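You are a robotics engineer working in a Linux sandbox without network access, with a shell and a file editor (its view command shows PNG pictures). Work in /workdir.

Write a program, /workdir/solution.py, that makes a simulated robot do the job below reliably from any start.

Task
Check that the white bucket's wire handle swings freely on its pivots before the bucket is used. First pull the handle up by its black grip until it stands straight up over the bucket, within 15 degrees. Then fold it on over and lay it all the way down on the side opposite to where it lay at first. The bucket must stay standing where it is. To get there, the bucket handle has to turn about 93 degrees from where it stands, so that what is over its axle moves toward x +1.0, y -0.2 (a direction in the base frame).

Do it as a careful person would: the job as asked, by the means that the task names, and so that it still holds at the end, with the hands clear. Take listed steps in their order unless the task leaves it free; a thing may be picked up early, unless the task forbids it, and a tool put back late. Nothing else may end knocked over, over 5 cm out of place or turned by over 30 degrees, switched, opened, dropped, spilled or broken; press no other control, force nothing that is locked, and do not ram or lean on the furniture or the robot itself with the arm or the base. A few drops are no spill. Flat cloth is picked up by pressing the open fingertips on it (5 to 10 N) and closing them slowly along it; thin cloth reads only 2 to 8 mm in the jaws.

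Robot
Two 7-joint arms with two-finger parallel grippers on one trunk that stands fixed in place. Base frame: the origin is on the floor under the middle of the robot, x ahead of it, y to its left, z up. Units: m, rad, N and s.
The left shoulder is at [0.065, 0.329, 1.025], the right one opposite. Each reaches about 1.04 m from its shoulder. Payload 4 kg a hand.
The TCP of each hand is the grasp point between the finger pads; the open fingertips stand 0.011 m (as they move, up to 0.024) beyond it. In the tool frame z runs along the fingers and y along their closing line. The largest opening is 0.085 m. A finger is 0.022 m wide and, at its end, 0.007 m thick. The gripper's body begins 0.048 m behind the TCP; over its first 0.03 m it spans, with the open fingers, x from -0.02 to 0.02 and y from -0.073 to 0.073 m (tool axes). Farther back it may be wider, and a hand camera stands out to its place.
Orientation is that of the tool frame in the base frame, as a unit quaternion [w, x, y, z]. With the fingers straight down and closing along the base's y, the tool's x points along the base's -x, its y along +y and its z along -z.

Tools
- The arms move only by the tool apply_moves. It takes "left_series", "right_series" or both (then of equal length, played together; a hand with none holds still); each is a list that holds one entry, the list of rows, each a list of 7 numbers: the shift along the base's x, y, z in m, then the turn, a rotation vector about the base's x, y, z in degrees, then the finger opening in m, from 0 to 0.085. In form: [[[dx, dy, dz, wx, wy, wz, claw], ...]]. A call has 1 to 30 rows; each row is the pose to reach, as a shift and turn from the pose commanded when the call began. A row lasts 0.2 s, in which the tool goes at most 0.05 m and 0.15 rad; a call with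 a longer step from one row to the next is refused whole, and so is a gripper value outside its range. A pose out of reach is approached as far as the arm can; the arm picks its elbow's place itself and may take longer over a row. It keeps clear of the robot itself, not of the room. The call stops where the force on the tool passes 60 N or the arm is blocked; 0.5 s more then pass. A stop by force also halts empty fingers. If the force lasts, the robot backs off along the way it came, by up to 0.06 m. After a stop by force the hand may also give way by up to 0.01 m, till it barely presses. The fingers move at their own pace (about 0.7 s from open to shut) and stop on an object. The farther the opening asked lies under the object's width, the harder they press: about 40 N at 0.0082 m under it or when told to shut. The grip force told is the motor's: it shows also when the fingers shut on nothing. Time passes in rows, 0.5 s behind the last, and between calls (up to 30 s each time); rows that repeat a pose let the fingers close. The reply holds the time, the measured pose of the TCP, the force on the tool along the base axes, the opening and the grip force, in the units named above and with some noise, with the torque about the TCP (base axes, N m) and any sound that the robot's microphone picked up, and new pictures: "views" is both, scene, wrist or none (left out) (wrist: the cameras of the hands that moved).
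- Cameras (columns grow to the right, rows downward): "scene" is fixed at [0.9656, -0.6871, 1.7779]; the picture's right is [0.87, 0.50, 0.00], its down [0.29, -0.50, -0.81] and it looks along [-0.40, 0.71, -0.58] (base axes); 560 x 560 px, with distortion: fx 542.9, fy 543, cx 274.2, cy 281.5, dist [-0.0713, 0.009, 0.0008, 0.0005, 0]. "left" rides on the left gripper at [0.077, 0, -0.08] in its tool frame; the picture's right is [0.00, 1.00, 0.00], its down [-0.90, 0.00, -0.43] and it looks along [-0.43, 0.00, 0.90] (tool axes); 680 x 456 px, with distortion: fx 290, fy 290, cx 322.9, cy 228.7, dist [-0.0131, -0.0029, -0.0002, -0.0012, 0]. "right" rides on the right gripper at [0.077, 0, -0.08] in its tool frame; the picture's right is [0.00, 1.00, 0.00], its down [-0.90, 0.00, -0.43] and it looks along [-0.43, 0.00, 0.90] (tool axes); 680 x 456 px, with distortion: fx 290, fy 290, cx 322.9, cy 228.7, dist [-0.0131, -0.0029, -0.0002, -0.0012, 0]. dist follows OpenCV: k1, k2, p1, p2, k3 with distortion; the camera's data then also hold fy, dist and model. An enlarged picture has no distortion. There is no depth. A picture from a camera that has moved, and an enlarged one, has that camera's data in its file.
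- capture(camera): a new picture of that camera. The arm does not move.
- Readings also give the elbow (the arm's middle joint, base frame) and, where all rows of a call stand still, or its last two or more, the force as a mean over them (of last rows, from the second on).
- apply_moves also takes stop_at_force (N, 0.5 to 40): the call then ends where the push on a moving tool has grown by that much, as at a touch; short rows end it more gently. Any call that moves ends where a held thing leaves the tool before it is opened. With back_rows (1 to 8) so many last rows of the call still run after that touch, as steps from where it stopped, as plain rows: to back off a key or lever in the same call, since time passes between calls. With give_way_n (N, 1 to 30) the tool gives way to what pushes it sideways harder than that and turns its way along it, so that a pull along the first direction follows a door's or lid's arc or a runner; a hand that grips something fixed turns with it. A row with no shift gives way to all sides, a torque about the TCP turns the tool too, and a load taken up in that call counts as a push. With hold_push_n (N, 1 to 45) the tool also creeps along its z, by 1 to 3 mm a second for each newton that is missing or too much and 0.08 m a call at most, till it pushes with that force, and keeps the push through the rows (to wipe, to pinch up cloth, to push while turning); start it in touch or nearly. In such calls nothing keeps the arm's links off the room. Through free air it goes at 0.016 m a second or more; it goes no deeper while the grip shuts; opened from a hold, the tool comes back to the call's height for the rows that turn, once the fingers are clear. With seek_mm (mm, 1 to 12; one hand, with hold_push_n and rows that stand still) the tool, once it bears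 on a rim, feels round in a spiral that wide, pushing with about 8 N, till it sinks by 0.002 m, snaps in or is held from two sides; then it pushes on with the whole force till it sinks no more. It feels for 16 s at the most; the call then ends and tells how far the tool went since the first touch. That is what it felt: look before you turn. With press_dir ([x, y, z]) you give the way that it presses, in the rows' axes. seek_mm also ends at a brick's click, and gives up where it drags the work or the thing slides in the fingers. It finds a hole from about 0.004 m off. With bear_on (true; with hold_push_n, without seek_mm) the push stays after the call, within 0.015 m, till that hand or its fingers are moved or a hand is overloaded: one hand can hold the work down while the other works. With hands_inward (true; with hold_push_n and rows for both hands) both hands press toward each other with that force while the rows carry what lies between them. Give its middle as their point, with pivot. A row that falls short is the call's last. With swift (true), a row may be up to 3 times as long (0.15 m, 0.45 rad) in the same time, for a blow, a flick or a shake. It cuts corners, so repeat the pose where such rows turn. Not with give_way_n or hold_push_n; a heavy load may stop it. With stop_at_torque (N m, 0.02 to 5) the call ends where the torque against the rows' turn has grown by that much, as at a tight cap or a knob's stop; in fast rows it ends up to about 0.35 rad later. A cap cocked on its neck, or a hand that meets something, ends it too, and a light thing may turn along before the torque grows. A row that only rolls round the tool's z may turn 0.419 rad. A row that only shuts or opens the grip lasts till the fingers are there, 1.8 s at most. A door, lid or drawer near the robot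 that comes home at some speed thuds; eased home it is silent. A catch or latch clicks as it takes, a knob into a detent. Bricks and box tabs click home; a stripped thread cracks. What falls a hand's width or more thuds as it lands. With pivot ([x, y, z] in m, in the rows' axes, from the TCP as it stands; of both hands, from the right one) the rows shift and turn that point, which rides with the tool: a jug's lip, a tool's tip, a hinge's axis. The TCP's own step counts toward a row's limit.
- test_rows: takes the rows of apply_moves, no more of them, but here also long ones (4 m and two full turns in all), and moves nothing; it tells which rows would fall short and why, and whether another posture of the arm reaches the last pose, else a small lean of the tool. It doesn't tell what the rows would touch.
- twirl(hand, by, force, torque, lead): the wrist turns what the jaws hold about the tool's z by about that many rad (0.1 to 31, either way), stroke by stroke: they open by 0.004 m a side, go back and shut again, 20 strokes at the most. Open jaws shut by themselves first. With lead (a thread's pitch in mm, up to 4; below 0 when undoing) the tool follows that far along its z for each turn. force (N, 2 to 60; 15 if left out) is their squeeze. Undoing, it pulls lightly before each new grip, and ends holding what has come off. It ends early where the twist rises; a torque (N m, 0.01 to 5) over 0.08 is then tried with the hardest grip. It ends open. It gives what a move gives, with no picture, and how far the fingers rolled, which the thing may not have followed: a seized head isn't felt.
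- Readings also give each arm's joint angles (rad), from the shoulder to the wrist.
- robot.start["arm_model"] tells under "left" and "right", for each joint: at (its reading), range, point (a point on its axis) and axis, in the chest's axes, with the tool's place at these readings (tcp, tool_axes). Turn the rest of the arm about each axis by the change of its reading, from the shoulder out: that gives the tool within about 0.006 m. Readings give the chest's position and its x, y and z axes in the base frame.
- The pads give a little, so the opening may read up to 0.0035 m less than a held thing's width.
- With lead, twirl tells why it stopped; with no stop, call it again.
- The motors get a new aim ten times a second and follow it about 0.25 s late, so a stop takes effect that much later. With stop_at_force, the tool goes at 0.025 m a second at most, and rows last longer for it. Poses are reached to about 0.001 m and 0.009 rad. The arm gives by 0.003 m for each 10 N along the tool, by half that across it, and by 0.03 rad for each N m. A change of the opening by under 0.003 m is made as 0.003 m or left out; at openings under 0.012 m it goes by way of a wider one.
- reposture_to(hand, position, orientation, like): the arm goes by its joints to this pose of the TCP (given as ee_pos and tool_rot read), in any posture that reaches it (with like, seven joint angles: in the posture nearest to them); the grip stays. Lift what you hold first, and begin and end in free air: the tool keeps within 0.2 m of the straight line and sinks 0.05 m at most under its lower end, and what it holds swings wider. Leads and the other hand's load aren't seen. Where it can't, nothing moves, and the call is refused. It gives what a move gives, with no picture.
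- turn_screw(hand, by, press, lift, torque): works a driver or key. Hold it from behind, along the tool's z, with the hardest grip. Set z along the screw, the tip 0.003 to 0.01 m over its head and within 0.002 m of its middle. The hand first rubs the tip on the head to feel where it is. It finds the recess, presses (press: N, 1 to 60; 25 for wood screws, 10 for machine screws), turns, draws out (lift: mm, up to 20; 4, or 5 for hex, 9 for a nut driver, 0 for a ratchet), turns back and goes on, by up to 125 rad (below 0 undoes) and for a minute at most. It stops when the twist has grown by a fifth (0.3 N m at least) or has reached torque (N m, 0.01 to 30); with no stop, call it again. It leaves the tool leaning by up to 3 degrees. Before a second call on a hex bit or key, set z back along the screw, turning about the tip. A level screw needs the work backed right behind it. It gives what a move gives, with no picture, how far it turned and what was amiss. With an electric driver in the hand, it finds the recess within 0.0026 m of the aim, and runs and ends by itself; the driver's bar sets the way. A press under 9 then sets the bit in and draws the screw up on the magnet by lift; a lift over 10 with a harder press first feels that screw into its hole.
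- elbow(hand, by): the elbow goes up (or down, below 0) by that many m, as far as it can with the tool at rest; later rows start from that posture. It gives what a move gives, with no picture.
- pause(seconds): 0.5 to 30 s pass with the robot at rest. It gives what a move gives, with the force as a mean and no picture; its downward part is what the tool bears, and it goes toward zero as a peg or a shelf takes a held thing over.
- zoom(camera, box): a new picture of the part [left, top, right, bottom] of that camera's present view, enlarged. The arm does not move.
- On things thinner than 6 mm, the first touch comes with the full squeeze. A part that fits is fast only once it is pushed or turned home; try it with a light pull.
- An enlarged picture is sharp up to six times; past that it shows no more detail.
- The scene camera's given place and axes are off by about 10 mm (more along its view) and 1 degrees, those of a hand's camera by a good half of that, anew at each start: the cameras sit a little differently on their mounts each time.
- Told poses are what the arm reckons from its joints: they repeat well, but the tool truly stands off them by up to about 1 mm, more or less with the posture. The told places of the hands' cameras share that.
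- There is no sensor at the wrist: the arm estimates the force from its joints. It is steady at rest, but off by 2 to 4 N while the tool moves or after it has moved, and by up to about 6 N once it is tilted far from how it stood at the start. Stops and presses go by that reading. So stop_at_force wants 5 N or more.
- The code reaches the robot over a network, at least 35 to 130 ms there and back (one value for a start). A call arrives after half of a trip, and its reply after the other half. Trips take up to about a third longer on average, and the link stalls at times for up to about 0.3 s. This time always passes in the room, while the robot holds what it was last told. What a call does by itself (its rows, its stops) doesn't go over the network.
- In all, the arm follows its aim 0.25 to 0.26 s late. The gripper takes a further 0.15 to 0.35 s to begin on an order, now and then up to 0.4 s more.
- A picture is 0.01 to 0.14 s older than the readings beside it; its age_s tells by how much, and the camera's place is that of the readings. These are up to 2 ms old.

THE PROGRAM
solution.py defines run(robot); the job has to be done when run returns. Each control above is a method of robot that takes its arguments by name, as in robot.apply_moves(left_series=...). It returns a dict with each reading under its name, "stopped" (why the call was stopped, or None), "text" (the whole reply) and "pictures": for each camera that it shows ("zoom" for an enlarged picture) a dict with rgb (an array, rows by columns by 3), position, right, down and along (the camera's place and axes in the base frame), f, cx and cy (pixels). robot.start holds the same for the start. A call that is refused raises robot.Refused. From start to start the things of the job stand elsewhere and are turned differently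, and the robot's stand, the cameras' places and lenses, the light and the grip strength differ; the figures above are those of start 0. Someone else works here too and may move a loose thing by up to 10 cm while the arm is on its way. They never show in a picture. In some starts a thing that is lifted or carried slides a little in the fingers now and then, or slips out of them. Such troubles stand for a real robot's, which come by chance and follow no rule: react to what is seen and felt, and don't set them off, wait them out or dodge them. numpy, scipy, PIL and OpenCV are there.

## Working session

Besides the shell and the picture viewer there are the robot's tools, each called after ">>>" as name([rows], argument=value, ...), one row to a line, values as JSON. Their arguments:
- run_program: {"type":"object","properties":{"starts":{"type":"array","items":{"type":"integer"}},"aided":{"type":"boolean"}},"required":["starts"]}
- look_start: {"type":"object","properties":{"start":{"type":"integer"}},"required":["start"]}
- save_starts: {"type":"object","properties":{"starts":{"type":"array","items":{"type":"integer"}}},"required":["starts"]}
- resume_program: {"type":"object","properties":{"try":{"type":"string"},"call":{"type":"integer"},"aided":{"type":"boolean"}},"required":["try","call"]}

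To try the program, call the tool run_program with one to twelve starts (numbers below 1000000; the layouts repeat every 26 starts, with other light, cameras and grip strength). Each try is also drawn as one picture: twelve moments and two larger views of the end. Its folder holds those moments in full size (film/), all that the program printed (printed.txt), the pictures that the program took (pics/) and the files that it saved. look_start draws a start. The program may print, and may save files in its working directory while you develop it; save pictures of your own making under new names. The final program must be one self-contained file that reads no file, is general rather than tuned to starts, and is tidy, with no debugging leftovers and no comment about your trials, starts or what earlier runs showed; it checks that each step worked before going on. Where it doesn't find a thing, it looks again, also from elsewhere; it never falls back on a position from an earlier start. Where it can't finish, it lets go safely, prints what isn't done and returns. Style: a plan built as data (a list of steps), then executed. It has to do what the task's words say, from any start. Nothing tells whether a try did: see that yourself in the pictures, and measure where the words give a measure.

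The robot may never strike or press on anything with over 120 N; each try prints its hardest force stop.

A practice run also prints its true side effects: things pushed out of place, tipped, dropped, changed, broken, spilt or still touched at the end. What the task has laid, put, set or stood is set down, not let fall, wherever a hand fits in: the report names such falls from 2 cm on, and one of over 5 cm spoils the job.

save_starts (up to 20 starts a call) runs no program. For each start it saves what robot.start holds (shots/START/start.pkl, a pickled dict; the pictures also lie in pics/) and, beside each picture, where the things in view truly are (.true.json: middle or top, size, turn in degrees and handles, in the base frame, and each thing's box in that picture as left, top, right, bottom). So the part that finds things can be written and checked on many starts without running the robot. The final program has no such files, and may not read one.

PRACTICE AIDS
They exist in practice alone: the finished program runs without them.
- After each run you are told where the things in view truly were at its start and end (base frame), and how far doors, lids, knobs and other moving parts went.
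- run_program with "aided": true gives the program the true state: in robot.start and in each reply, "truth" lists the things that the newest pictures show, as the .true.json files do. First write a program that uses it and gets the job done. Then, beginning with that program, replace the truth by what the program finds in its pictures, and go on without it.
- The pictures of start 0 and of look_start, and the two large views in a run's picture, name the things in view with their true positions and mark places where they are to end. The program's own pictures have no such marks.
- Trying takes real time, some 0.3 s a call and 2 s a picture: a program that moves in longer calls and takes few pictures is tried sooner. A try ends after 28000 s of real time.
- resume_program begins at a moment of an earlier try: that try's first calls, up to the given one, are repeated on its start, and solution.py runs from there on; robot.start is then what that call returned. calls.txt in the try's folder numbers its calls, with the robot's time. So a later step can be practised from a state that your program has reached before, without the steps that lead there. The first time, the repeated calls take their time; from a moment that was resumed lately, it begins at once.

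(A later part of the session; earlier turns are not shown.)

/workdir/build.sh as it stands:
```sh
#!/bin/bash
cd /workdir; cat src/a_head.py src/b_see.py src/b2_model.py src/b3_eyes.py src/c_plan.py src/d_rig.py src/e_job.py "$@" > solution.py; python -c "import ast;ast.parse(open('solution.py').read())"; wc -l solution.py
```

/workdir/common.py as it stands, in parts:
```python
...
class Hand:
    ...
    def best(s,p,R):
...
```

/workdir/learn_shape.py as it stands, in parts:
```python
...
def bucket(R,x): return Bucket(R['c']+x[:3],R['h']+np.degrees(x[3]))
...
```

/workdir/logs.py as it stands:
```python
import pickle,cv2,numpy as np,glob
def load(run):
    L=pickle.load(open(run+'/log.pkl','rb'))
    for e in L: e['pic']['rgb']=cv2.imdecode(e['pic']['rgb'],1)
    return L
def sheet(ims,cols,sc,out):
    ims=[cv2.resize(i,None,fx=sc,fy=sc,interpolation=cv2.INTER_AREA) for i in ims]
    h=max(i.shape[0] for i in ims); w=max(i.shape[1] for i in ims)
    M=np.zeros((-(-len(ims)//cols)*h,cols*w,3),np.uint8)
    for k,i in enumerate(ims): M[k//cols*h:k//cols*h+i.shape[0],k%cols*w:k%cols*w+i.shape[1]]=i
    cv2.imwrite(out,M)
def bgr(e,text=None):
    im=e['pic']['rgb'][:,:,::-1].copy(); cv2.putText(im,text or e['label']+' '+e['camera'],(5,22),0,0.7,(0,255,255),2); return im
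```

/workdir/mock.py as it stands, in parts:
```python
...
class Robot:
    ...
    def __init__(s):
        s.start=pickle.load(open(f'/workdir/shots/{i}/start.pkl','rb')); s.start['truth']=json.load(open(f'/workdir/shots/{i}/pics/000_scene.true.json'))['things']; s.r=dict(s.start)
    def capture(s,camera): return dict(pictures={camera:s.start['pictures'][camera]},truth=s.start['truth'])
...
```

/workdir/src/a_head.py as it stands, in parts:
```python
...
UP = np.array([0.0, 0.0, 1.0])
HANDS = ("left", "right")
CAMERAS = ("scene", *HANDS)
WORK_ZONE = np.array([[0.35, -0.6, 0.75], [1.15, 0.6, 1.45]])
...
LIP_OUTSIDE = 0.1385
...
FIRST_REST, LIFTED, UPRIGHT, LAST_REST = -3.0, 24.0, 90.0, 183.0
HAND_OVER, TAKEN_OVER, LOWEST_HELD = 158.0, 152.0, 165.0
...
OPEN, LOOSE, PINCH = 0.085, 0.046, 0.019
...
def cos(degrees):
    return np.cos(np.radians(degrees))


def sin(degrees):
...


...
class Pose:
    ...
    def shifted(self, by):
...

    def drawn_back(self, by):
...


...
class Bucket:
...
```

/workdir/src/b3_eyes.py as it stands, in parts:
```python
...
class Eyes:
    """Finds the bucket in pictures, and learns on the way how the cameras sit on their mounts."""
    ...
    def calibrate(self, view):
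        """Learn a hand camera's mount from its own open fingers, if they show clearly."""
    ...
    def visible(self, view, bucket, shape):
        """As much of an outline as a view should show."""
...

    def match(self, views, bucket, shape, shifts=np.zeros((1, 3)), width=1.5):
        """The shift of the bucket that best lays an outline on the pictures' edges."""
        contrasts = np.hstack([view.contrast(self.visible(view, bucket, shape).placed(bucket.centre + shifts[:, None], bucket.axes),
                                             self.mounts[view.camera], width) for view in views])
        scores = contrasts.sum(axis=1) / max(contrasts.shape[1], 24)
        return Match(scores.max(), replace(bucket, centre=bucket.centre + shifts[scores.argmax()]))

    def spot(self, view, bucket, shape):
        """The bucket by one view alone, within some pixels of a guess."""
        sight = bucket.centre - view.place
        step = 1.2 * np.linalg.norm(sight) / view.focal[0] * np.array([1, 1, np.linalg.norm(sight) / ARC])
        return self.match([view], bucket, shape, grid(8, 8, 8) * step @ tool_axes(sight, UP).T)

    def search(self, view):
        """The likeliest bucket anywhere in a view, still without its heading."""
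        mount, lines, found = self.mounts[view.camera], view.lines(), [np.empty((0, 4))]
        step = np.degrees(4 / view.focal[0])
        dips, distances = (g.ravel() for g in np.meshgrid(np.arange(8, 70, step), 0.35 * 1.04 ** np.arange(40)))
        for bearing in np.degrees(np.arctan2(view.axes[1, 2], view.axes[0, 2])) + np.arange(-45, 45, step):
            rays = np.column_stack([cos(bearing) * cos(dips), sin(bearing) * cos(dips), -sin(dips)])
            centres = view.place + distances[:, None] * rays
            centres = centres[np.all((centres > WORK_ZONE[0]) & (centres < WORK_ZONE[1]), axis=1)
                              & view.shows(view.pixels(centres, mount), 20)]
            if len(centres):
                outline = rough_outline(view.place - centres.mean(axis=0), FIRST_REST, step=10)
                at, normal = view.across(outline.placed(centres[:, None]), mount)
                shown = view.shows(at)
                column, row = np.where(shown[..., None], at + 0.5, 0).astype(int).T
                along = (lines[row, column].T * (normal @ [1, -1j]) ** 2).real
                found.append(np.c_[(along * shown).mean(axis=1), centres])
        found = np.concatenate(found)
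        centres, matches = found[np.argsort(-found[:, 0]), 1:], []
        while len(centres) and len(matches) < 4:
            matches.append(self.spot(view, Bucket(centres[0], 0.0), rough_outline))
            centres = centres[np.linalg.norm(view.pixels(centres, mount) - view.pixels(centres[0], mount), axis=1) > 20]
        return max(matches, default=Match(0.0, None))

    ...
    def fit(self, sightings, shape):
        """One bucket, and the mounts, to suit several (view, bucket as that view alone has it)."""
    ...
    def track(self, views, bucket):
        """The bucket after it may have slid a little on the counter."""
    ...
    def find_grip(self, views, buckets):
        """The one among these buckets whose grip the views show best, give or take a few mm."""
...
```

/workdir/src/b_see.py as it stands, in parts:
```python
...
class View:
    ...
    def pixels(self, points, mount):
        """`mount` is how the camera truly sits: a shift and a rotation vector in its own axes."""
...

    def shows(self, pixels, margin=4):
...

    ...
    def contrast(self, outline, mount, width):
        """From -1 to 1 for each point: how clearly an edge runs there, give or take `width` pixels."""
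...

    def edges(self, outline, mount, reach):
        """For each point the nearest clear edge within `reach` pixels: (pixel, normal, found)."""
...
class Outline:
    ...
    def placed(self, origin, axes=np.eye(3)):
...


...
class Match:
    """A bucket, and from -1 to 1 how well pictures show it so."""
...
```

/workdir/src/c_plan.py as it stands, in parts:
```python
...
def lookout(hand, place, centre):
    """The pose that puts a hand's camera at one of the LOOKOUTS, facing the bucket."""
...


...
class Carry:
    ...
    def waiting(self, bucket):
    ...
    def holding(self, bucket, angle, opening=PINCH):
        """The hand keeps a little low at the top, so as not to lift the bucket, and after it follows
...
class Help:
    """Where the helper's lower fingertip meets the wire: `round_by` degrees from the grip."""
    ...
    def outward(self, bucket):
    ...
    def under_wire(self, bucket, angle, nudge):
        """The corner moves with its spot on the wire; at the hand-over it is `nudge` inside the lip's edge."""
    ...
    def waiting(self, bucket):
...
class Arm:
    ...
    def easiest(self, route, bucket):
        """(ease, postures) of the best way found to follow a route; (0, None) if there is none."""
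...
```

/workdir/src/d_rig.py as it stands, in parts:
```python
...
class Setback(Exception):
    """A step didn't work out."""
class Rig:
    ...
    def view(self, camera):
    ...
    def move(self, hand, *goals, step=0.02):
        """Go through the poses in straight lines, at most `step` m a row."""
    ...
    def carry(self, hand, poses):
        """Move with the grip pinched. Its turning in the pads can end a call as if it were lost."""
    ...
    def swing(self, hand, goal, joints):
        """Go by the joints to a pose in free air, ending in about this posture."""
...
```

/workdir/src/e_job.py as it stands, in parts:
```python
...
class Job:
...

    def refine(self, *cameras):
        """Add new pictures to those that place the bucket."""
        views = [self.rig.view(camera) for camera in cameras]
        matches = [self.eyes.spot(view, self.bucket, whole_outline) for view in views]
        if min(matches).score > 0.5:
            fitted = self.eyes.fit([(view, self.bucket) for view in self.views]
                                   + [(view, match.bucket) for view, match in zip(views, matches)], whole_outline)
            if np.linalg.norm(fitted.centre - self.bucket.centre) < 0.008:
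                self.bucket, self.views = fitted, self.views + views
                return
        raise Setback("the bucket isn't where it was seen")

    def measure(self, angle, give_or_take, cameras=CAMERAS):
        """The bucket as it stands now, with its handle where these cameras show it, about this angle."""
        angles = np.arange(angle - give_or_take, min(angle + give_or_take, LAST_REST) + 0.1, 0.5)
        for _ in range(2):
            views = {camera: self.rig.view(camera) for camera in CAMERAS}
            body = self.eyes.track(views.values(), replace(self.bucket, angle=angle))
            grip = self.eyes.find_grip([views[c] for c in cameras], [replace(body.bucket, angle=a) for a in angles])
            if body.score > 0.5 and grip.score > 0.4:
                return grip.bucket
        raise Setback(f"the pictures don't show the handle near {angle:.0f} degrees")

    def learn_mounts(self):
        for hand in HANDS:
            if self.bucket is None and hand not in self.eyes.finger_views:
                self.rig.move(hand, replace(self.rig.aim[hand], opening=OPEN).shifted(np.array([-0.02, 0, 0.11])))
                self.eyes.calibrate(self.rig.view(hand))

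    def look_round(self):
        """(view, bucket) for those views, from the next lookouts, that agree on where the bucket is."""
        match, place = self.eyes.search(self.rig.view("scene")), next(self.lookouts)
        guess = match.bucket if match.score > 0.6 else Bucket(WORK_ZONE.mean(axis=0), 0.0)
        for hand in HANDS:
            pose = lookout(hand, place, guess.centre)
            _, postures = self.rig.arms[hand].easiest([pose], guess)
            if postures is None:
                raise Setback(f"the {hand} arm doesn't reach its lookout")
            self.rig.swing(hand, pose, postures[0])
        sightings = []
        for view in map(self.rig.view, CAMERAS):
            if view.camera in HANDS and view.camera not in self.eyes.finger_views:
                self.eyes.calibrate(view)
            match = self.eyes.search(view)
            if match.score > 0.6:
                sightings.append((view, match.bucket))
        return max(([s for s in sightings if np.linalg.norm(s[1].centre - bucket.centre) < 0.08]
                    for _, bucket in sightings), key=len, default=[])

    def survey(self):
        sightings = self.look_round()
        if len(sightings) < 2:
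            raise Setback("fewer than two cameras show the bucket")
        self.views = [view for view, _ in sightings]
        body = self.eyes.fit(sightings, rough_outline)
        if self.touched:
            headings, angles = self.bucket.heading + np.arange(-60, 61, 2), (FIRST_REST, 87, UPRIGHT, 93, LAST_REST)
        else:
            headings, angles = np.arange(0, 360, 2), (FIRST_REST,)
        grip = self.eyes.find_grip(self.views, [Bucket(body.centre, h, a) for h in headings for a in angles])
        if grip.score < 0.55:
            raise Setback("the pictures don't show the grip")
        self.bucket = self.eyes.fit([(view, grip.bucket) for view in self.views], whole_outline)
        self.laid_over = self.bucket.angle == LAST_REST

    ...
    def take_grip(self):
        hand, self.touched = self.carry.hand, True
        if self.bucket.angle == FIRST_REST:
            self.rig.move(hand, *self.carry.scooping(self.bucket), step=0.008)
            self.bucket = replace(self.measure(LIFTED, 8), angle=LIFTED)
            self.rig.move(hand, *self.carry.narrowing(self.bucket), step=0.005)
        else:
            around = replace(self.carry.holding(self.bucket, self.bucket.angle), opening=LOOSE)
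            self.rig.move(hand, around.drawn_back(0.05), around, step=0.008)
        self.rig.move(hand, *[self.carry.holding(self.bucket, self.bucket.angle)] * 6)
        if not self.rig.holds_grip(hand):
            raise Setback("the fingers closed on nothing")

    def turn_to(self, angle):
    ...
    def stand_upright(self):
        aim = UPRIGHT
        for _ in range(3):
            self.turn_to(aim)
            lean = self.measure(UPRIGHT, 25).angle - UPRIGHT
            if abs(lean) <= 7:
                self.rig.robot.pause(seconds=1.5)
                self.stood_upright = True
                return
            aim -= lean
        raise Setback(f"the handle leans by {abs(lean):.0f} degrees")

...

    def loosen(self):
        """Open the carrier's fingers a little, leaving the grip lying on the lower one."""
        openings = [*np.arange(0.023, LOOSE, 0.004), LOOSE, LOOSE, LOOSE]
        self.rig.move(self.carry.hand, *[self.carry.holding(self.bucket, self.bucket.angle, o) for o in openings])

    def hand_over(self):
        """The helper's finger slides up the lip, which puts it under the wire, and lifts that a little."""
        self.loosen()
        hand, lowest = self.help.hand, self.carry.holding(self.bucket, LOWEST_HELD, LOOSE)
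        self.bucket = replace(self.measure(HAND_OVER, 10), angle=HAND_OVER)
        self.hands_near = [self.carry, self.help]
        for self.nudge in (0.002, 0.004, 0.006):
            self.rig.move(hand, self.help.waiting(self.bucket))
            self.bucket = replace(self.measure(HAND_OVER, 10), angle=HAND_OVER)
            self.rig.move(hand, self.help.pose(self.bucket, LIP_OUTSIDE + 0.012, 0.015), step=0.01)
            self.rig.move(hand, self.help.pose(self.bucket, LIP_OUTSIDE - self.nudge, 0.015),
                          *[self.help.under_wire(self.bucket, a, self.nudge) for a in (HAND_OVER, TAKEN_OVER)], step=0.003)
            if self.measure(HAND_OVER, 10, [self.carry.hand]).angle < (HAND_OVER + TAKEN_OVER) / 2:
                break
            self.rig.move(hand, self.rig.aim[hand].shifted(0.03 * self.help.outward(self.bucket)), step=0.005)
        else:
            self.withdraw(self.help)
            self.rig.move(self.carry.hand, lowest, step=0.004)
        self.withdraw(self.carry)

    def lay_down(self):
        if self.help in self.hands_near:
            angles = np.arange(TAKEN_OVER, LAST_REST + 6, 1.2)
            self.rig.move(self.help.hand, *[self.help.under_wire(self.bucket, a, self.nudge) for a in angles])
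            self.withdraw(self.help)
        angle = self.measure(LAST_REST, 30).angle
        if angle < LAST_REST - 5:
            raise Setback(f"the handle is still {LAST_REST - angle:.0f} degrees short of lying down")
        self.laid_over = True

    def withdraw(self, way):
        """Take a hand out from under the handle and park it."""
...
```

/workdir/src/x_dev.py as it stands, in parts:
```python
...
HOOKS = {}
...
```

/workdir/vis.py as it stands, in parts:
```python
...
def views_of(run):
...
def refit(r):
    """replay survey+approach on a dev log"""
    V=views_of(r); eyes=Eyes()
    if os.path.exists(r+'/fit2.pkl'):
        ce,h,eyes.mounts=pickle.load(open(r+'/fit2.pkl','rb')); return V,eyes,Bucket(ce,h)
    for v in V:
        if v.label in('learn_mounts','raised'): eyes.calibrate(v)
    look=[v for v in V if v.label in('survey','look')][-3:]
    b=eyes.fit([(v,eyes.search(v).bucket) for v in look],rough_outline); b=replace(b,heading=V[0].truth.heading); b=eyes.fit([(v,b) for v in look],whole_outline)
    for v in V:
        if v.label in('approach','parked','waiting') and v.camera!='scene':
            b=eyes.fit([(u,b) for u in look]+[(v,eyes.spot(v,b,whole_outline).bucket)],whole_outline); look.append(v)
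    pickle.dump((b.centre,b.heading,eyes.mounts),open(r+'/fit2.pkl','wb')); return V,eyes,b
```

```bash
cd /workdir && python - <<'EOF'
s=open('src/b3_eyes.py').read()
old=s[s.index("    def match("):s.index("    def spot(")]
new='''    def match(self, views, bucket, shape, shifts=np.zeros((1, 3)), width=1.5):
        """The shift of the bucket that best lays an outline on the pictures' edges."""
        origins = bucket.centre + shifts[:, None]
        contrasts = np.hstack([view.contrast(self.visible(view, bucket, shape).placed(origins, bucket.axes),
                                             self.mounts[view.camera], width) for view in views])
        scores = contrasts.sum(axis=1) / max(contrasts.shape[1], ENOUGH_POINTS[shape])
        return Match(scores.max(), replace(bucket, centre=bucket.centre + shifts[scores.argmax()]))

'''
s=s.replace(old,new); open('src/b3_eyes.py','w').write(s)
s=open('src/b2_model.py').read()
s+='''

# With fewer points than these in sight, an outline can't score in full.
ENOUGH_POINTS = {rough_outline: 120, body_outline: 60, grip_outline: 24, whole_outline: 80}
'''
open('src/b2_model.py','w').write(s)
EOF
cat > thr2_test.py <<'EOF'
exec(open('vis.py').read())
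import copy
rng=np.random.default_rng(0)
for r in sorted(glob.glob(sys.argv[1])):
    V=views_of(r); eyes=Eyes(); T=V[0].truth; print(r)
    for v in V:
        if v.label=='learn_mounts': eyes.calibrate(v)
    look=[v for v in V if v.label=='survey'][-3:]; out=[]; sight=[]
    for v in look:
        got=[]; orig=eyes.spot
        def spot(*a): m=orig(*a); got.append(m); return m
        eyes.spot=spot; best=eyes.search(v); del eyes.spot; sight.append((v,best.bucket))
        out.append(f"{best.score:.2f}/{max([m.score for m in got if np.linalg.norm(m.bucket.centre-T.centre)>0.05],default=0):.2f}({len(eyes.visible(v,best.bucket,rough_outline).points)})")
    print('  search',*out)
    b=eyes.fit(sight,rough_outline); b=replace(b,heading=T.heading); b=eyes.fit([(v,b) for v in look],whole_outline)
    ap=[v for v in V if v.label=='approach']
    for new in (ap[:2],ap[2:3],ap[3:]):
        out=[]; mounts=dict(eyes.mounts)
        for d in (0.006,0.012,0.02,0.04,0.08,0):
            a=rng.uniform(0,360); s=d*np.array([cos(a),sin(a),0]); eyes.mounts=dict(mounts); vs=[copy.copy(v) for v in new]
            for v in vs: v.place=v.place+s; v.blockers=v.blockers+np.r_[s,0]
            ms=[eyes.spot(v,b,whole_outline) for v in vs]
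            f=eyes.fit([(v,b) for v in look]+[(v,m.bucket) for v,m in zip(vs,ms)],whole_outline)
            ag=[eyes.match([v],f,whole_outline).score for v in look[1:]+vs]
            out.append(f"[{d*1e3:.0f}: sp{min(ms).score:.2f} ag{min(ag):.2f} sh{np.linalg.norm(f.centre-b.centre)*1e3:.0f} e{np.linalg.norm(f.centre-T.centre-s)*1e3:.0f}]")
        b=f; look=look+new; print('  ',*out,[len(eyes.visible(v,b,whole_outline).points) for v in new])
EOF
python thr2_test.py 'runs/018_*'
```

```text
runs/018_start14
  search 0.86/0.38(170) 0.88/0.67(167) 0.93/0.46(169)
   [6: sp0.82 ag0.68 sh8 e2] [12: sp0.79 ag0.59 sh13 e1] [20: sp0.71 ag0.70 sh20 e11] [40: sp0.40 ag0.26 sh4 e41] [80: sp0.16 ag0.07 sh2 e79] [0: sp0.82 ag0.75 sh3 e1] [94, 68]
   [6: sp0.85 ag0.27 sh0 e6] [12: sp0.85 ag0.58 sh3 e11] [20: sp0.69 ag0.23 sh0 e19] [40: sp0.39 ag0.22 sh0 e41] [80: sp0.39 ag0.20 sh0 e81] [0: sp0.86 ag0.75 sh0 e1] [105]
   [6: sp0.76 ag0.52 sh0 e7] [12: sp0.76 ag0.35 sh0 e13] [20: sp0.67 ag0.54 sh0 e21] [40: sp0.35 ag0.17 sh0 e40] [80: sp0.32 ag0.19 sh0 e81] [0: sp0.76 ag0.75 sh0 e1] [110]
runs/018_start15
  search 0.80/0.43(169) 0.94/0.72(168) 0.89/0.49(168)
   [6: sp0.69 ag0.68 sh4 e4] [12: sp0.70 ag0.55 sh9 e7] [20: sp0.61 ag0.50 sh20 e10] [40: sp0.49 ag0.40 sh31 e21] [80: sp0.25 ag0.20 sh7 e81] [0: sp0.68 ag0.66 sh1 e2] [56, 133]
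   [6: sp0.80 ag0.40 sh0 e6] [12: sp0.82 ag0.25 sh0 e13] [20: sp0.79 ag0.13 sh4 e16] [40: sp0.30 ag0.14 sh0 e39] [80: sp0.18 ag0.13 sh0 e79] [0: sp0.81 ag0.66 sh0 e2] [134]
   [6: sp0.79 ag0.52 sh1 e6] [12: sp0.81 ag0.33 sh0 e14] [20: sp0.79 ag0.12 sh1 e20] [40: sp0.33 ag0.12 sh0 e39] [80: sp0.16 ag0.07 sh0 e81] [0: sp0.80 ag0.63 sh2 e2] [145]
runs/018_start18
  search 0.84/0.40(167) 0.90/0.73(167) 0.88/0.55(170)
   [6: sp0.78 ag0.71 sh4 e4] [12: sp0.75 ag0.72 sh14 e6] [20: sp0.74 ag0.50 sh23 e10] [40: sp0.26 ag0.13 sh22 e17] [80: sp0.35 ag0.23 sh5 e77] [0: sp0.78 ag0.71 sh3 e2] [129, 63]
   [6: sp0.84 ag0.41 sh1 e5] [12: sp0.85 ag0.33 sh1 e12] [20: sp0.86 ag-0.01 sh1 e21] [40: sp0.39 ag0.16 sh1 e40] [80: sp0.22 ag0.14 sh0 e80] [0: sp0.87 ag0.74 sh2 e1] [133]
   [6: sp0.91 ag0.17 sh1 e7] [12: sp0.91 ag0.28 sh1 e12] [20: sp0.60 ag0.30 sh0 e20] [40: sp0.31 ag0.14 sh0 e40] [80: sp0.33 ag0.17 sh0 e80] [0: sp0.92 ag0.74 sh0 e1] [148]
runs/018_start19
  search 0.83/0.36(168) 0.88/0.68(168) 0.88/0.50(166)
   [6: sp0.83 ag0.46 sh6 e2] [12: sp0.81 ag0.29 sh13 e3] [20: sp0.68 ag0.51 sh13 e9] [40: sp0.31 ag0.17 sh14 e27] [80: sp0.20 ag0.09 sh11 e83] [0: sp0.82 ag0.77 sh1 e1] [135, 71]
   [6: sp0.88 ag0.45 sh0 e6] [12: sp0.88 ag0.26 sh3 e10] [20: sp0.54 ag0.20 sh1 e18] [40: sp0.33 ag0.23 sh1 e41] [80: sp0.19 ag0.11 sh0 e79] [0: sp0.89 ag0.78 sh0 e1] [139]
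   [6: sp0.89 ag0.35 sh0 e5] [12: sp0.86 ag0.04 sh0 e12] [20: sp0.90 ag0.08 sh0 e20] [40: sp0.24 ag0.07 sh0 e39] [80: sp0.21 ag0.09 sh0 e81] [0: sp0.90 ag0.78 sh0 e1] [143]
runs/018_start20
  search 0.70/0.35(167) 0.80/0.73(166) 0.83/0.44(167)
   [6: sp0.70 ag0.52 sh6 e3] [12: sp0.68 ag0.71 sh11 e5] [20: sp0.58 ag0.46 sh19 e9] [40: sp0.34 ag0.26 sh25 e21] [80: sp0.25 ag0.10 sh4 e78] [0: sp0.68 ag0.66 sh1 e1] [70, 140]
   [6: sp0.89 ag0.16 sh1 e7] [12: sp0.90 ag0.33 sh0 e12] [20: sp0.51 ag0.26 sh0 e20] [40: sp0.33 ag0.15 sh0 e40] [80: sp0.28 ag0.14 sh0 e80] [0: sp0.90 ag0.66 sh0 e1] [137]
   [6: sp0.86 ag0.47 sh1 e6] [12: sp0.81 ag0.43 sh1 e12] [20: sp0.58 ag0.11 sh0 e20] [40: sp0.36 ag0.11 sh1 e41] [80: sp0.31 ag0.24 sh1 e80] [0: sp0.86 ag0.68 sh0 e1] [151]
runs/018_start23
  search 0.90/0.37(169) 0.87/0.71(167) 0.86/0.59(166)
   [6: sp0.74 ag0.68 sh6 e3] [12: sp0.72 ag0.67 sh13 e6] [20: sp0.68 ag0.73 sh20 e10] [40: sp0.24 ag0.19 sh29 e31] [80: sp0.21 ag0.13 sh5 e81] [0: sp0.75 ag0.68 sh1 e2] [139, 64]
   [6: sp0.84 ag0.30 sh1 e6] [12: sp0.84 ag0.08 sh0 e14] [20: sp0.85 ag0.08 sh5 e20] [40: sp0.25 ag0.11 sh0 e42] [80: sp0.19 ag0.12 sh0 e78] [0: sp0.85 ag0.67 sh0 e2] [135]
   [6: sp0.78 ag0.34 sh0 e8] [12: sp0.80 ag0.28 sh0 e14] [20: sp0.54 ag0.26 sh0 e19] [40: sp0.34 ag-0.08 sh0 e39] [80: sp0.16 ag0.11 sh0 e78] [0: sp0.80 ag0.67 sh1 e2] [152]
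runs/018_start3
  search 0.91/0.40(166) 0.90/0.71(166) 0.89/0.54(168)
   [6: sp0.88 ag0.87 sh4 e2] [12: sp0.86 ag0.64 sh12 e2] [20: sp0.67 ag0.52 sh17 e12] [40: sp0.26 ag0.14 sh6 e34] [80: sp0.13 ag0.07 sh1 e82] [0: sp0.89 ag0.83 sh2 e1] [92, 75]
   [6: sp0.86 ag0.23 sh0 e7] [12: sp0.83 ag0.37 sh0 e13] [20: sp0.47 ag0.12 sh1 e19] [40: sp0.26 ag0.06 sh1 e38] [80: sp0.31 ag0.28 sh0 e80] [0: sp0.86 ag0.79 sh0 e1] [104]
   [6: sp0.73 ag0.26 sh1 e6] [12: sp0.73 ag0.33 sh1 e13] [20: sp0.41 ag0.06 sh0 e19] [40: sp0.43 ag0.30 sh0 e41] [80: sp0.49 ag0.04 sh1 e80] [0: sp0.69 ag0.68 sh1 e2] [109]
runs/018_start7
  search 0.76/0.34(164) 0.83/0.71(167) 0.82/0.59(171)
   [6: sp0.66 ag0.65 sh6 e3] [12: sp0.70 ag0.42 sh11 e2] [20: sp0.65 ag0.45 sh20 e6] [40: sp0.40 ag0.23 sh9 e31] [80: sp0.18 ag0.10 sh2 e81] [0: sp0.68 ag0.67 sh2 e2] [59, 130]
   [6: sp0.85 ag0.68 sh2 e6] [12: sp0.85 ag0.31 sh1 e11] [20: sp0.64 ag0.18 sh2 e18] [40: sp0.40 ag0.12 sh0 e38] [80: sp0.23 ag0.15 sh0 e81] [0: sp0.92 ag0.66 sh0 e2] [122]
   [6: sp0.81 ag0.37 sh0 e8] [12: sp0.78 ag0.51 sh0 e10] [20: sp0.85 ag0.25 sh0 e19] [40: sp0.43 ag0.11 sh0 e39] [80: sp0.22 ag0.04 sh0 e81] [0: sp0.85 ag0.66 sh0 e2] [141]
```

```bash
cd /workdir && python - <<'EOF'
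s=open('src/b2_model.py').read()
s=s[:s.index("\n\n# With fewer points")]; open('src/b2_model.py','w').write(s)
s=open('src/b3_eyes.py').read()
s=s.replace("ENOUGH_POINTS[shape]","30")
s=s.replace('''    def search(self, view):
        """The likeliest bucket anywhere in a view, still without its heading."""''','''    def search(self, view, zone):
        """The likeliest bucket with its centre in a box, still without its heading."""''')
s=s.replace('''            centres = centres[np.all((centres > WORK_ZONE[0]) & (centres < WORK_ZONE[1]), axis=1)
                              & view.shows(view.pixels(centres, mount), 20)]''','''            centres = centres[np.all((centres > zone[0]) & (centres < zone[1]), axis=1)]
            centres = centres[view.shows(view.pixels(centres, mount), 20)]''')
open('src/b3_eyes.py','w').write(s)

s=open('src/e_job.py').read()
old=s[s.index("    def refine("):s.index("    def learn_mounts")]
new='''    def refine(self, *cameras):
        """Add new pictures to those that place the bucket, provided that it hasn't been moved."""
        views, mounts = [self.rig.view(camera) for camera in cameras], self.eyes.mounts
        fitted = self.eyes.fit([(view, self.bucket) for view in self.views] +
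                               [(view, self.eyes.spot(view, self.bucket, whole_outline).bucket) for view in views],
                               whole_outline)
        worst = min(self.eyes.match([view], fitted, whole_outline, width=2) for view in views)
        if worst.score < 0.55 or np.linalg.norm(fitted.centre - self.bucket.centre) > 0.008:
            self.eyes.mounts = mounts
            raise Setback("the bucket isn't where it was seen")
        self.bucket, self.views = fitted, self.views + views

    def measure(self, angles, cameras, turns=(0,)):
        """The bucket as it stands now, with its handle at whichever of the angles these cameras show."""
        for _ in range(2):
            views = {camera: self.rig.view(camera) for camera in CAMERAS}
            body = self.eyes.track(views.values(), replace(self.bucket, angle=np.median(angles)))
            grip = self.eyes.find_grip([views[camera] for camera in cameras],
                                       [Bucket(body.bucket.centre, self.bucket.heading + by, angle)
                                        for by in turns for angle in angles])
            if body.score > 0.5 and grip.score > 0.45:
                return grip.bucket
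        raise Setback("the pictures don't show the bucket and its grip where they should be")

    def measure_at_hand(self, angle):
        """The same, with the grip between the carrier's fingers at about this angle."""
        return self.measure(angle + np.arange(-10, 10.1, 0.5), [self.carry.hand])

'''
s=s.replace(old,new)
old=s[s.index("    def look_round("):s.index("    def survey")]
new='''    def look_round(self):
        """(view, bucket) for each camera that shows the bucket, with the hands at the next lookouts."""
        match, place = self.eyes.search(self.rig.view("scene"), WORK_ZONE), next(self.lookouts)
        guess = match.bucket if match.score > 0.6 else Bucket(WORK_ZONE.mean(axis=0), 0.0)
        for hand in HANDS:
            pose = lookout(hand, place, guess.centre)
            _, postures = self.rig.arms[hand].easiest([pose], guess)
            if postures is None:
                raise Setback(f"the {hand} arm doesn't reach its lookout")
            self.rig.swing(hand, pose, postures[0])
        sightings, zone = [], WORK_ZONE
        for view in map(self.rig.view, CAMERAS):
            if view.camera in HANDS and view.camera not in self.eyes.finger_views:
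                self.eyes.calibrate(view)
            match = self.eyes.search(view, zone)
            if match.score > 0.6:
                sightings.append((view, match.bucket))
                zone = match.bucket.centre + [[-0.08], [0.08]]
        return sightings

'''
s=s.replace(old,new)
s=s.replace("replace(self.measure(LIFTED, 8), angle=LIFTED)","replace(self.measure_at_hand(LIFTED), angle=LIFTED)")
s=s.replace("self.measure(UPRIGHT, 25).angle","self.measure(UPRIGHT + np.arange(-25, 26), CAMERAS).angle")
s=s.replace("self.measure(LAST_REST, 30).angle","self.measure(LAST_REST - np.arange(0, 31), CAMERAS, turns=range(-6, 7, 2)).angle")
old=s[s.index("    def loosen("):s.index("    def lay_down")]
new='''    def loosen(self):
        """Open the carrier's fingers a little, leaving the grip lying on the lower one."""
        openings = [*np.arange(0.023, LOOSE, 0.004), LOOSE, LOOSE, LOOSE]
        self.rig.move(self.carry.hand, *[self.carry.holding(self.bucket, HAND_OVER, o) for o in openings])

    def get_under_wire(self):
        """The helper's finger slides up the lip, which puts it under the wire, and lifts that a little."""
        hand = self.help.hand
        self.hands_near.append(self.help)
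        for self.nudge in (0.002, 0.004, 0.006):
            self.rig.move(hand, self.help.waiting(self.bucket))
            self.bucket = replace(self.measure_at_hand(HAND_OVER), angle=HAND_OVER)
            self.rig.move(hand, self.help.pose(self.bucket, LIP_OUTSIDE + 0.012, 0.015), step=0.01)
            rising = [self.help.under_wire(self.bucket, angle, self.nudge) for angle in (HAND_OVER, TAKEN_OVER)]
            self.rig.move(hand, self.help.pose(self.bucket, LIP_OUTSIDE - self.nudge, 0.015), *rising, step=0.003)
            if self.measure_at_hand(HAND_OVER).angle < (HAND_OVER + TAKEN_OVER) / 2:
                return
            self.rig.move(hand, self.rig.aim[hand].shifted(0.03 * self.help.outward(self.bucket)), step=0.005)
        raise Setback("the wire didn't rise with the finger")

    def hand_over(self):
        self.loosen()
        lowest = self.carry.holding(self.bucket, LOWEST_HELD, LOOSE)
        try:
            self.get_under_wire()
        except Setback as setback:
            print(f"The other hand could not take over ({setback}); the handle is let go as low as the rim allows.")
            self.withdraw(self.help)
            self.rig.move(self.carry.hand, lowest, step=0.004)
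        self.withdraw(self.carry)

'''
s=s.replace(old,new)
open('src/e_job.py','w').write(s)

s=open('src/x_dev.py').read()
s+='''

# ---- fault injection, by layout
FAULTS = {}
try:
    FAULTS = FAULT_TABLE
except NameError:
    pass
'''
open('src/x_dev.py','w').write(s.replace('''

# ---- fault injection, by layout
FAULTS = {}
try:
    FAULTS = FAULT_TABLE
except NameError:
    pass
''',''))
s=open('vis.py').read(); s=s.replace("eyes.search(v).bucket","eyes.search(v,WORK_ZONE).bucket"); open('vis.py','w').write(s)
EOF
python - <<'EOF'
import json,numpy as np
P={}
for i in range(26):
    h=json.load(open(f'/workdir/shots/{i}/pics/000_scene.true.json'))['things'][0]; P[i]=[round(x,4) for x in h['pivot'][:2]]
open('/workdir/src/y_faults.py','w').write('''

PIVOTS = %r
_plain = run


def once(f):
    done = []
    def g(job):
        if not done:
            done.append(1); f(job)
    return g


def offset(along=0.0, side=0.0, up=0.0):
    def f(job):
        b = job.bucket
        job.bucket = replace(b, centre=b.centre + along * b.first_side + side * b.axle + up * UP)
    return once(f)


def offset_z(up):
    """a height error that the pictures don't reveal"""
    def f(job):
        grip, pose = Bucket.grip, Help.pose
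        Bucket.grip = lambda s, a: grip(s, a) + up * UP
        Help.pose = lambda s, b, r, h: pose(s, b, r, h + up)
    return once(f)


def slip_at(angle):
    def f(job):
        job.turn_to(angle)
        a = job.rig.aim[job.carry.hand]
        job.rig.move(job.carry.hand, *[replace(a, opening=0.03)] * 4, replace(a, opening=0.03).drawn_back(0.035), *[a.drawn_back(0.035)] * 5)
        job.rig.move(job.carry.hand, a.drawn_back(0.034))
        raise Setback("(injected) the grip slipped out")
    return once(f)


def fail(job):
    raise Setback("(injected)")


def no_helper(job):
    Help.outward_ = Help.outward
    pose = Help.pose
    Help.pose = lambda s, b, r, h: pose(s, b, r + 0.02, h)


def run(robot):
    t = [t for t in robot.start["truth"] if t["name"] == "bucket handle"][0]
    layout = min(PIVOTS, key=lambda i: np.linalg.norm(np.array(PIVOTS[i]) - t["pivot"][:2]))
    name, hooks = FAULTS(layout)
    print("FAULT", name)
    HOOKS.update(hooks)
    _plain(robot)
''' % P)
EOF
cat > src/z1.py <<'EOF'


def FAULTS(i):
    return {0: ("z+3", dict(approach=offset_z(0.003))), 1: ("z-3", dict(approach=offset_z(-0.003))),
            3: ("z+3", dict(approach=offset_z(0.003))), 14: ("z-3", dict(approach=offset_z(-0.003))),
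            2: ("in 4", dict(approach=offset(along=-0.004))), 4: ("out 4", dict(approach=offset(along=0.004))),
            18: ("in 4", dict(approach=offset(along=-0.004))), 19: ("out 4", dict(approach=offset(along=0.004))),
            }[i]
EOF
./build.sh src/x_dev.py src/y_faults.py src/z1.py
```

```text
1109 solution.py
```

>>> run_program(starts=[0,1,3,14,2,4,18,19], aided=true)

```text
start 0: the program ran to its end; ended at 128 s after 50 calls; force stops 0; side effects: none; picture: runs/019_start0/film.png
truly, at the start (base frame, m): bucket handle middle [0.639, 0.037, 1.138], turned to 93.0 degrees (shut 93.0, open -93.0); bucket middle [0.768, 0.006, 1.032], turned -104.0 degrees
truly, at the end (base frame, m): bucket handle middle [0.899, -0.027, 1.138], turned to -93.0 degrees (shut 93.0, open -93.0); bucket middle [0.772, 0.009, 1.032], turned -106.0 degrees; vibrating plate middle [1.02, -0.36, 0.989], slid to 0.0 (shut -0.002, open 0.005)
truly, parts that move: bucket handle turns from 93 (shut) to -93 (open) degrees: 93 at the start, -93 to 93 on the way, -93 at the end; vibrating plate slides from -2 (shut) to 5 (open) mm: 0 at the start, 0 to 0 on the way, 0 at the end
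FAULT z+3
survey   t38 err 2.6 0.1 -0.4 h-0.1 a -3/-3.0 moved 0 0 0 tilt 0 0.85 0.87 0.90 0.85 0.74
approach t69 err -0.2 -0.9 -1.0 h-0.2 a -3/-3.0 moved 0 0 0 tilt 0  ['left', 0, 26, 1] ['right', -1, 48, 22]
take_gri t75 err 0.0 -0.8 -1.0 h-0.1 a 26/25.3 moved 0 0 0 tilt 0 0.91 0.77
   pinch 90.0 0.0204 3.7
stand_up t88 err -0.8 -1.0 -1.0 h-0.1 a 94/91.5 moved -2 1 0 tilt 0 0.92 0.74
   STOP stopped in row 15 (left hand): the held thing left the tool; the comma
   pinch 158.0 0.0204 3.9
hand_ove t102 err -1.0 -0.4 -1.0 h0.3 a 158/159.0 moved 7 0 0 tilt 0 0.82 0.85
hand_ove t108 err 1.2 0.6 -1.0 h1.2 a 150/151.2 moved 6 2 0 tilt 0 0.80 0.84
lay_down t128 err -0.2 -0.6 -1.0 h0.2 a 183/183.0 moved 4 3 0 tilt 0 0.83 0.85
The handle lies on the other side.

start 1: the program ran to its end; ended at 201 s after 77 calls; force stops 0; side effects: none; picture: runs/019_start1/film.png
truly, at the start (base frame, m): bucket handle middle [0.535, 0.029, 1.138], turned to 93.0 degrees (shut 93.0, open -93.0); bucket middle [0.666, 0.011, 1.032], turned -98.0 degrees
truly, at the end (base frame, m): bucket handle middle [0.788, -0.004, 1.138], turned to -93.0 degrees (shut 93.0, open -93.0); bucket middle [0.656, 0.01, 1.032], turned -96.0 degrees
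truly, parts that move: bucket handle turns from 93 (shut) to -93 (open) degrees: 93 at the start, -93 to 93 on the way, -93 at the end; vibrating plate slides from -2 (shut) to 5 (open) mm: 0 at the start, 0 to 0 on the way, 0 at the end; vibrator switch turns from 0 (shut) to 50 (open) degrees: -0 at the start, -0 to -0 on the way, -0 at the end
FAULT z-3
survey   t36 err 0.5 -0.1 0.2 h-0.1 a -3/-3.0 moved 0 0 0 tilt 0 0.86 0.85 0.87 0.91 0.98
approach t64 err 0.6 -1.6 0.1 h-0.0 a -3/-3.0 moved 0 0 0 tilt 0  ['right', 0, 26, -1] ['left', 1, 55, 22]
take_gri t71 err 0.0 -1.1 0.1 h-0.3 a 22/22.5 moved 0 0 0 tilt 0 0.76 1.00
   STOP stopped in row 6 (right hand): the held thing left the tool; the comma
Could not take the handle by its grip: the right hand ended 0.001 m off its aim (stopped in row 6 (right hand): the held thing left the tool; the commanded pose is now the measured one).
   pinch 24.0 0.0205 3.2
survey   t113 err 1.4 -0.8 -1.4 h-0.3 a -3/-3.0 moved -4 1 0 tilt 0 0.94 0.87 0.87 0.87 1.00 ['right', 0, 26, -1] ['left', 1, 55, 22]
approach t140 err 0.2 -2.4 0.4 h-0.2 a -3/-3.0 moved -4 1 0 tilt 0  ['right', 0, 26, -1] ['left', 1, 55, 22]
take_gri t147 err -0.5 -1.6 0.4 h0.0 a 22/22.6 moved -4 1 0 tilt 0 0.76 1.00
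   pinch 90.0 0.02 3.8
stand_up t160 err 0.1 0.2 0.4 h0.0 a 89/87.3 moved -4 1 0 tilt 0 0.79 0.60
   STOP stopped in row 5 (right hand): the held thing left the tool; the comma
   STOP stopped in row 5 (right hand): the held thing left the tool; the comma
   pinch 158.0 0.02 3.0
hand_ove t175 err 2.2 -1.1 0.4 h-0.1 a 160/159.6 moved -6 2 0 tilt 0 0.77 0.97
hand_ove t181 err 1.3 -1.5 0.4 h-0.5 a 154/153.0 moved -7 1 0 tilt 0 0.71 0.92
lay_down t200 err -0.1 -1.5 0.4 h1.9 a 182/183.0 moved -10 -1 0 tilt 0 0.79 0.66
The handle lies on the other side.

start 3: the program ran to its end; ended at 109 s after 48 calls; force stops 0; side effects: none; picture: runs/019_start3/film.png
truly, at the start (base frame, m): bucket handle middle [0.541, 0.152, 1.138], turned to 93.0 degrees (shut 93.0, open -93.0); bucket middle [0.662, 0.098, 1.032], turned -114.0 degrees
truly, at the end (base frame, m): bucket handle middle [0.795, 0.033, 1.138], turned to -93.0 degrees (shut 93.0, open -93.0); bucket middle [0.677, 0.094, 1.032], turned -117.0 degrees
truly, parts that move: bucket handle turns from 93 (shut) to -93 (open) degrees: 93 at the start, -93 to 93 on the way, -93 at the end; vibrating plate slides from -2 (shut) to 5 (open) mm: 0 at the start, 0 to 0 on the way, 0 at the end; vibrator switch turns from 0 (shut) to 50 (open) degrees: -0 at the start, -0 to -0 on the way, -0 at the end; vibration dial turns from 0 (shut) to 120 (open) degrees: 0 at the start, 0 to 0 on the way, 0 at the end
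FAULT z+3
survey   t32 err 2.5 1.9 0.2 h0.5 a -3/-3.0 moved 0 0 0 tilt 0 0.92 0.91 0.89 0.91 0.93
approach t60 err 1.1 0.6 -1.1 h0.4 a -3/-3.0 moved 0 0 0 tilt 0  ['left', -42, 26, 1] ['right', -1, 48, 35]
take_gri t67 err 0.7 0.6 -1.1 h0.2 a 24/25.1 moved 0 0 0 tilt 0 0.79 0.65
   pinch 90.0 0.0198 3.0
stand_up t80 err 1.3 1.0 -1.1 h0.2 a 93/92.5 moved -2 1 0 tilt 0 0.81 0.64
   STOP stopped in row 12 (left hand): the held thing left the tool; the comma
   STOP stopped in row 14 (left hand): the held thing left the tool; the comma
   pinch 158.0 0.0198 2.4
The other hand could not take over (the pictures don't show the bucket and its grip where they should be); the handle is let go as low as the rim allows.
lay_down t109 err 1.5 0.7 -1.1 h-0.6 a 182/183.0 moved 15 -4 0 tilt 0 0.83 0.14 0.83 0.16 0.91 0.74
The handle lies on the other side.

start 14: the program ran to its end; ended at 124 s after 40 calls; force stops 0; side effects: none; picture: runs/019_start14/film.png
truly, at the start (base frame, m): bucket handle middle [0.579, 0.237, 1.138], turned to 93.0 degrees (shut 93.0, open -93.0); bucket middle [0.712, 0.232, 1.032], turned -92.0 degrees
truly, at the end (base frame, m): bucket handle middle [0.832, 0.229, 1.138], turned to -93.0 degrees (shut 93.0, open -93.0); bucket middle [0.699, 0.231, 1.032], turned -91.0 degrees
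truly, parts that move: bucket handle turns from 93 (shut) to -93 (open) degrees: 93 at the start, -93 to 93 on the way, -93 at the end; fourth pin of the small stand slides from -10 (shut) to 15 (open) mm: 0 at the start, 0 to 0 on the way, 0 at the end
FAULT z-3
survey   t28 err 2.0 0.4 -1.2 h0.1 a -3/-3.0 moved 0 0 0 tilt 0 0.87 0.86 0.87 0.92 0.96
approach t60 err -0.8 0.6 -0.4 h-0.1 a -3/-3.0 moved 0 0 0 tilt 0  ['left', -42, 26, 1] ['right', -1, 48, 22]
take_gri t67 err -0.4 0.5 -0.4 h-0.4 a 22/22.6 moved 0 0 0 tilt 0 0.86 0.64
   pinch 90.0 0.0205 4.7
stand_up t80 err -0.7 1.3 -0.4 h-0.4 a 89/86.8 moved 3 -1 0 tilt 0 0.88 0.69
   STOP stopped in row 10 (left hand): the held thing left the tool; the comma
Could not fold the handle over: the grip slipped out of the fingers.
survey   t119 err -0.1 0.9 -0.0 h-1.1 a 183/183.0 moved -13 -1 0 tilt 0 0.86 0.87 0.90 0.86 0.98 ['left', -42, 26, 1] ['right', -1, 48, 22]
The handle lies on the other side.

start 2: the program ran to its end; ended at 124 s after 49 calls; force stops 0; side effects: none; picture: runs/019_start2/film.png
truly, at the start (base frame, m): bucket handle middle [0.605, -0.054, 1.138], turned to 93.0 degrees (shut 93.0, open -93.0); bucket middle [0.716, 0.018, 1.032], turned -57.0 degrees
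truly, at the end (base frame, m): bucket handle middle [0.827, 0.091, 1.138], turned to -93.0 degrees (shut 93.0, open -93.0); bucket middle [0.718, 0.015, 1.032], turned -55.0 degrees
truly, parts that move: bucket handle turns from 93 (shut) to -93 (open) degrees: 93 at the start, -93 to 93 on the way, -93 at the end
FAULT in 4
survey   t34 err 1.0 0.7 0.4 h0.1 a -3/-3.0 moved 0 0 0 tilt 0 0.81 0.80 0.93 0.92 0.88
approach t64 err 1.1 -1.0 0.2 h0.1 a -3/-3.0 moved 0 0 0 tilt 0  ['right', -15, 26, -1] ['left', 1, 48, 35]
take_gri t71 err 0.6 -1.0 0.2 h-0.1 a 24/24.1 moved 0 0 0 tilt 0 0.88 0.76
   pinch 90.0 0.0203 3.0
stand_up t83 err 0.8 -0.6 0.2 h-0.1 a 91/90.1 moved -2 -1 0 tilt 0 0.92 0.79
   pinch 158.0 0.0203 2.7
hand_ove t97 err 0.7 0.6 0.2 h-0.3 a 158/158.8 moved 2 1 0 tilt 0 0.78 0.97
hand_ove t103 err 1.6 2.1 0.2 h-1.7 a 153/152.5 moved 2 -3 0 tilt 0 0.78 0.91
lay_down t123 err 0.9 -0.5 0.2 h-0.2 a 182/183.0 moved 2 -3 0 tilt 0 0.86 0.88
The handle lies on the other side.

start 4: the program ran to its end; ended at 124 s after 49 calls; force stops 0; side effects: none; picture: runs/019_start4/film.png
truly, at the start (base frame, m): bucket handle middle [0.621, 0.036, 1.138], turned to 93.0 degrees (shut 93.0, open -93.0); bucket middle [0.753, 0.044, 1.032], turned -87.0 degrees
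truly, at the end (base frame, m): bucket handle middle [0.886, 0.053, 1.138], turned to -93.0 degrees (shut 93.0, open -93.0); bucket middle [0.754, 0.039, 1.032], turned -84.0 degrees
truly, parts that move: bucket handle turns from 93 (shut) to -93 (open) degrees: 93 at the start, -93 to 93 on the way, -93 at the end
FAULT out 4
survey   t32 err -1.1 -0.3 0.8 h-0.2 a -3/-3.0 moved 0 0 0 tilt 0 0.89 0.88 0.88 0.86 1.00
approach t63 err 1.0 -1.6 0.8 h-0.1 a -3/-3.0 moved 0 0 0 tilt 0  ['right', 15, 26, -1] ['left', 1, 55, 22]
take_gri t70 err 0.7 -1.0 0.8 h0.4 a 24/24.3 moved 1 0 0 tilt 0 0.83 0.70
   pinch 90.0 0.0204 3.3
stand_up t82 err 1.7 -1.3 0.8 h0.4 a 92/89.4 moved 0 1 0 tilt 0 0.80 0.70
   pinch 158.0 0.0204 2.7
hand_ove t98 err 1.2 -1.7 0.8 h-0.4 a 160/158.7 moved 4 2 0 tilt 0 0.72 0.61
hand_ove t104 err 1.2 -1.6 0.8 h-1.9 a 152/152.7 moved 3 -3 0 tilt 0 0.70 0.85
lay_down t123 err 0.5 -1.5 0.8 h1.1 a 183/183.0 moved 1 -5 0 tilt 0 0.86 0.90
The handle lies on the other side.

start 18: the program ran to its end; ended at 111 s after 50 calls; force stops 0; side effects: none; picture: runs/019_start18/film.png
truly, at the start (base frame, m): bucket handle middle [0.611, 0.188, 1.138], turned to 93.0 degrees (shut 93.0, open -93.0); bucket middle [0.741, 0.163, 1.032], turned -101.0 degrees
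truly, at the end (base frame, m): bucket handle middle [0.867, 0.13, 1.138], turned to -93.0 degrees (shut 93.0, open -93.0); bucket middle [0.738, 0.162, 1.032], turned -104.0 degrees
truly, parts that move: bucket handle turns from 93 (shut) to -93 (open) degrees: 93 at the start, -93 to 93 on the way, -93 at the end; vibrating plate slides from -2 (shut) to 5 (open) mm: 0 at the start, 0 to 0 on the way, 0 at the end; vibration dial turns from 0 (shut) to 120 (open) degrees: 0 at the start, 0 to 0 on the way, 0 at the end; vibrator switch turns from 0 (shut) to 50 (open) degrees: -0 at the start, -0 to -0 on the way, -0 at the end
FAULT in 4
survey   t27 err -0.2 1.4 0.7 h0.4 a -3/-3.0 moved 0 0 0 tilt 0 0.84 0.84 0.91 0.89 0.95
approach t52 err -0.4 -0.4 0.1 h0.1 a -3/-3.0 moved 0 0 0 tilt 0  ['left', -42, 26, -1] ['right', -1, 48, 22]
take_gri t59 err -0.8 -1.3 0.1 h-0.2 a 24/23.7 moved 0 0 0 tilt 0 0.89 1.00
   pinch 90.0 0.0203 5.4
stand_up t71 err 0.7 -0.1 0.1 h-0.2 a 91/89.3 moved -2 -1 0 tilt 0 0.91 0.76
   STOP stopped in row 26 (left hand): the held thing left the tool; the comma
   pinch 158.0 0.02 3.3
hand_ove t85 err 0.5 -1.7 0.1 h1.8 a 158/158.4 moved -1 -2 0 tilt 0 0.84 0.80
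hand_ove t91 err -0.1 -3.4 0.1 h2.4 a 153/152.5 moved -1 -1 0 tilt 0 0.88 0.76
lay_down t110 err -0.6 -0.3 0.1 h-1.0 a 183/183.0 moved -3 -1 0 tilt 0 0.86 0.93
The handle lies on the other side.

start 19: the program ran to its end; ended at 186 s after 72 calls; force stops 0; side effects: pail was pushed out of place; picture: runs/019_start19/film.png
truly, at the start (base frame, m): bucket handle middle [0.711, 0.307, 1.138], turned to 93.0 degrees (shut 93.0, open -93.0); bucket middle [0.726, 0.175, 1.032], turned -173.0 degrees
truly, at the end (base frame, m): bucket handle middle [0.754, -0.006, 1.138], turned to -93.0 degrees (shut 93.0, open -93.0); bucket middle [0.746, 0.126, 1.032], turned -177.0 degrees
truly, parts that move: bucket handle turns from 93 (shut) to -93 (open) degrees: 93 at the start, -93 to 93 on the way, -93 at the end; finishing drawer slides from 0 (shut) to 360 (open) mm: 0 at the start, 0 to 0 on the way, 0 at the end; vibrating plate slides from -2 (shut) to 5 (open) mm: 0 at the start, 0 to 0 on the way, 0 at the end; vibrator switch turns from 0 (shut) to 50 (open) degrees: -0 at the start, -0 to -0 on the way, -0 at the end
FAULT out 4
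survey   t27 err 0.4 1.0 0.0 h-0.1 a -3/-3.0 moved 0 0 0 tilt 0 0.83 0.83 0.89 0.88 1.00
approach t60 err 0.6 0.9 -0.5 h-0.2 a -3/-3.0 moved 0 0 0 tilt 0  ['left', 30, 26, 1] ['right', -1, 48, 50]
take_gri t66 err 0.7 0.6 -0.5 h1.0 a 20/20.6 moved 7 -19 0 tilt 0 0.91 1.00
Could not take the handle by its grip: the fingers closed on nothing.
survey   t99 err 1.9 0.6 0.7 h-0.2 a -3/-3.0 moved 15 -47 0 tilt 0 0.85 0.85 0.84 0.90 0.92 ['left', 30, 26, 1] ['right', -1, 48, 50]
approach t125 err 0.5 0.9 -0.2 h-0.2 a -3/-3.0 moved 15 -47 0 tilt 0  ['left', 30, 26, 1] ['right', -1, 48, 50]
take_gri t132 err 0.5 0.9 -0.2 h0.2 a 24/24.0 moved 15 -47 0 tilt 0 0.88 1.00
   pinch 90.0 0.0205 3.1
stand_up t145 err 0.8 1.9 -0.2 h0.2 a 91/89.3 moved 14 -47 0 tilt 0 0.85 0.83
   pinch 158.0 0.0205 3.0
hand_ove t159 err 0.7 1.9 -0.2 h-0.9 a 160/159.3 moved 15 -49 0 tilt 0 0.81 0.91
hand_ove t166 err 0.9 1.7 -0.2 h1.8 a 153/152.9 moved 20 -49 0 tilt 0 0.81 0.76
lay_down t185 err 0.5 1.5 -0.2 h0.2 a 183/183.0 moved 20 -49 0 tilt 0 0.84 0.90
The handle lies on the other side.
```

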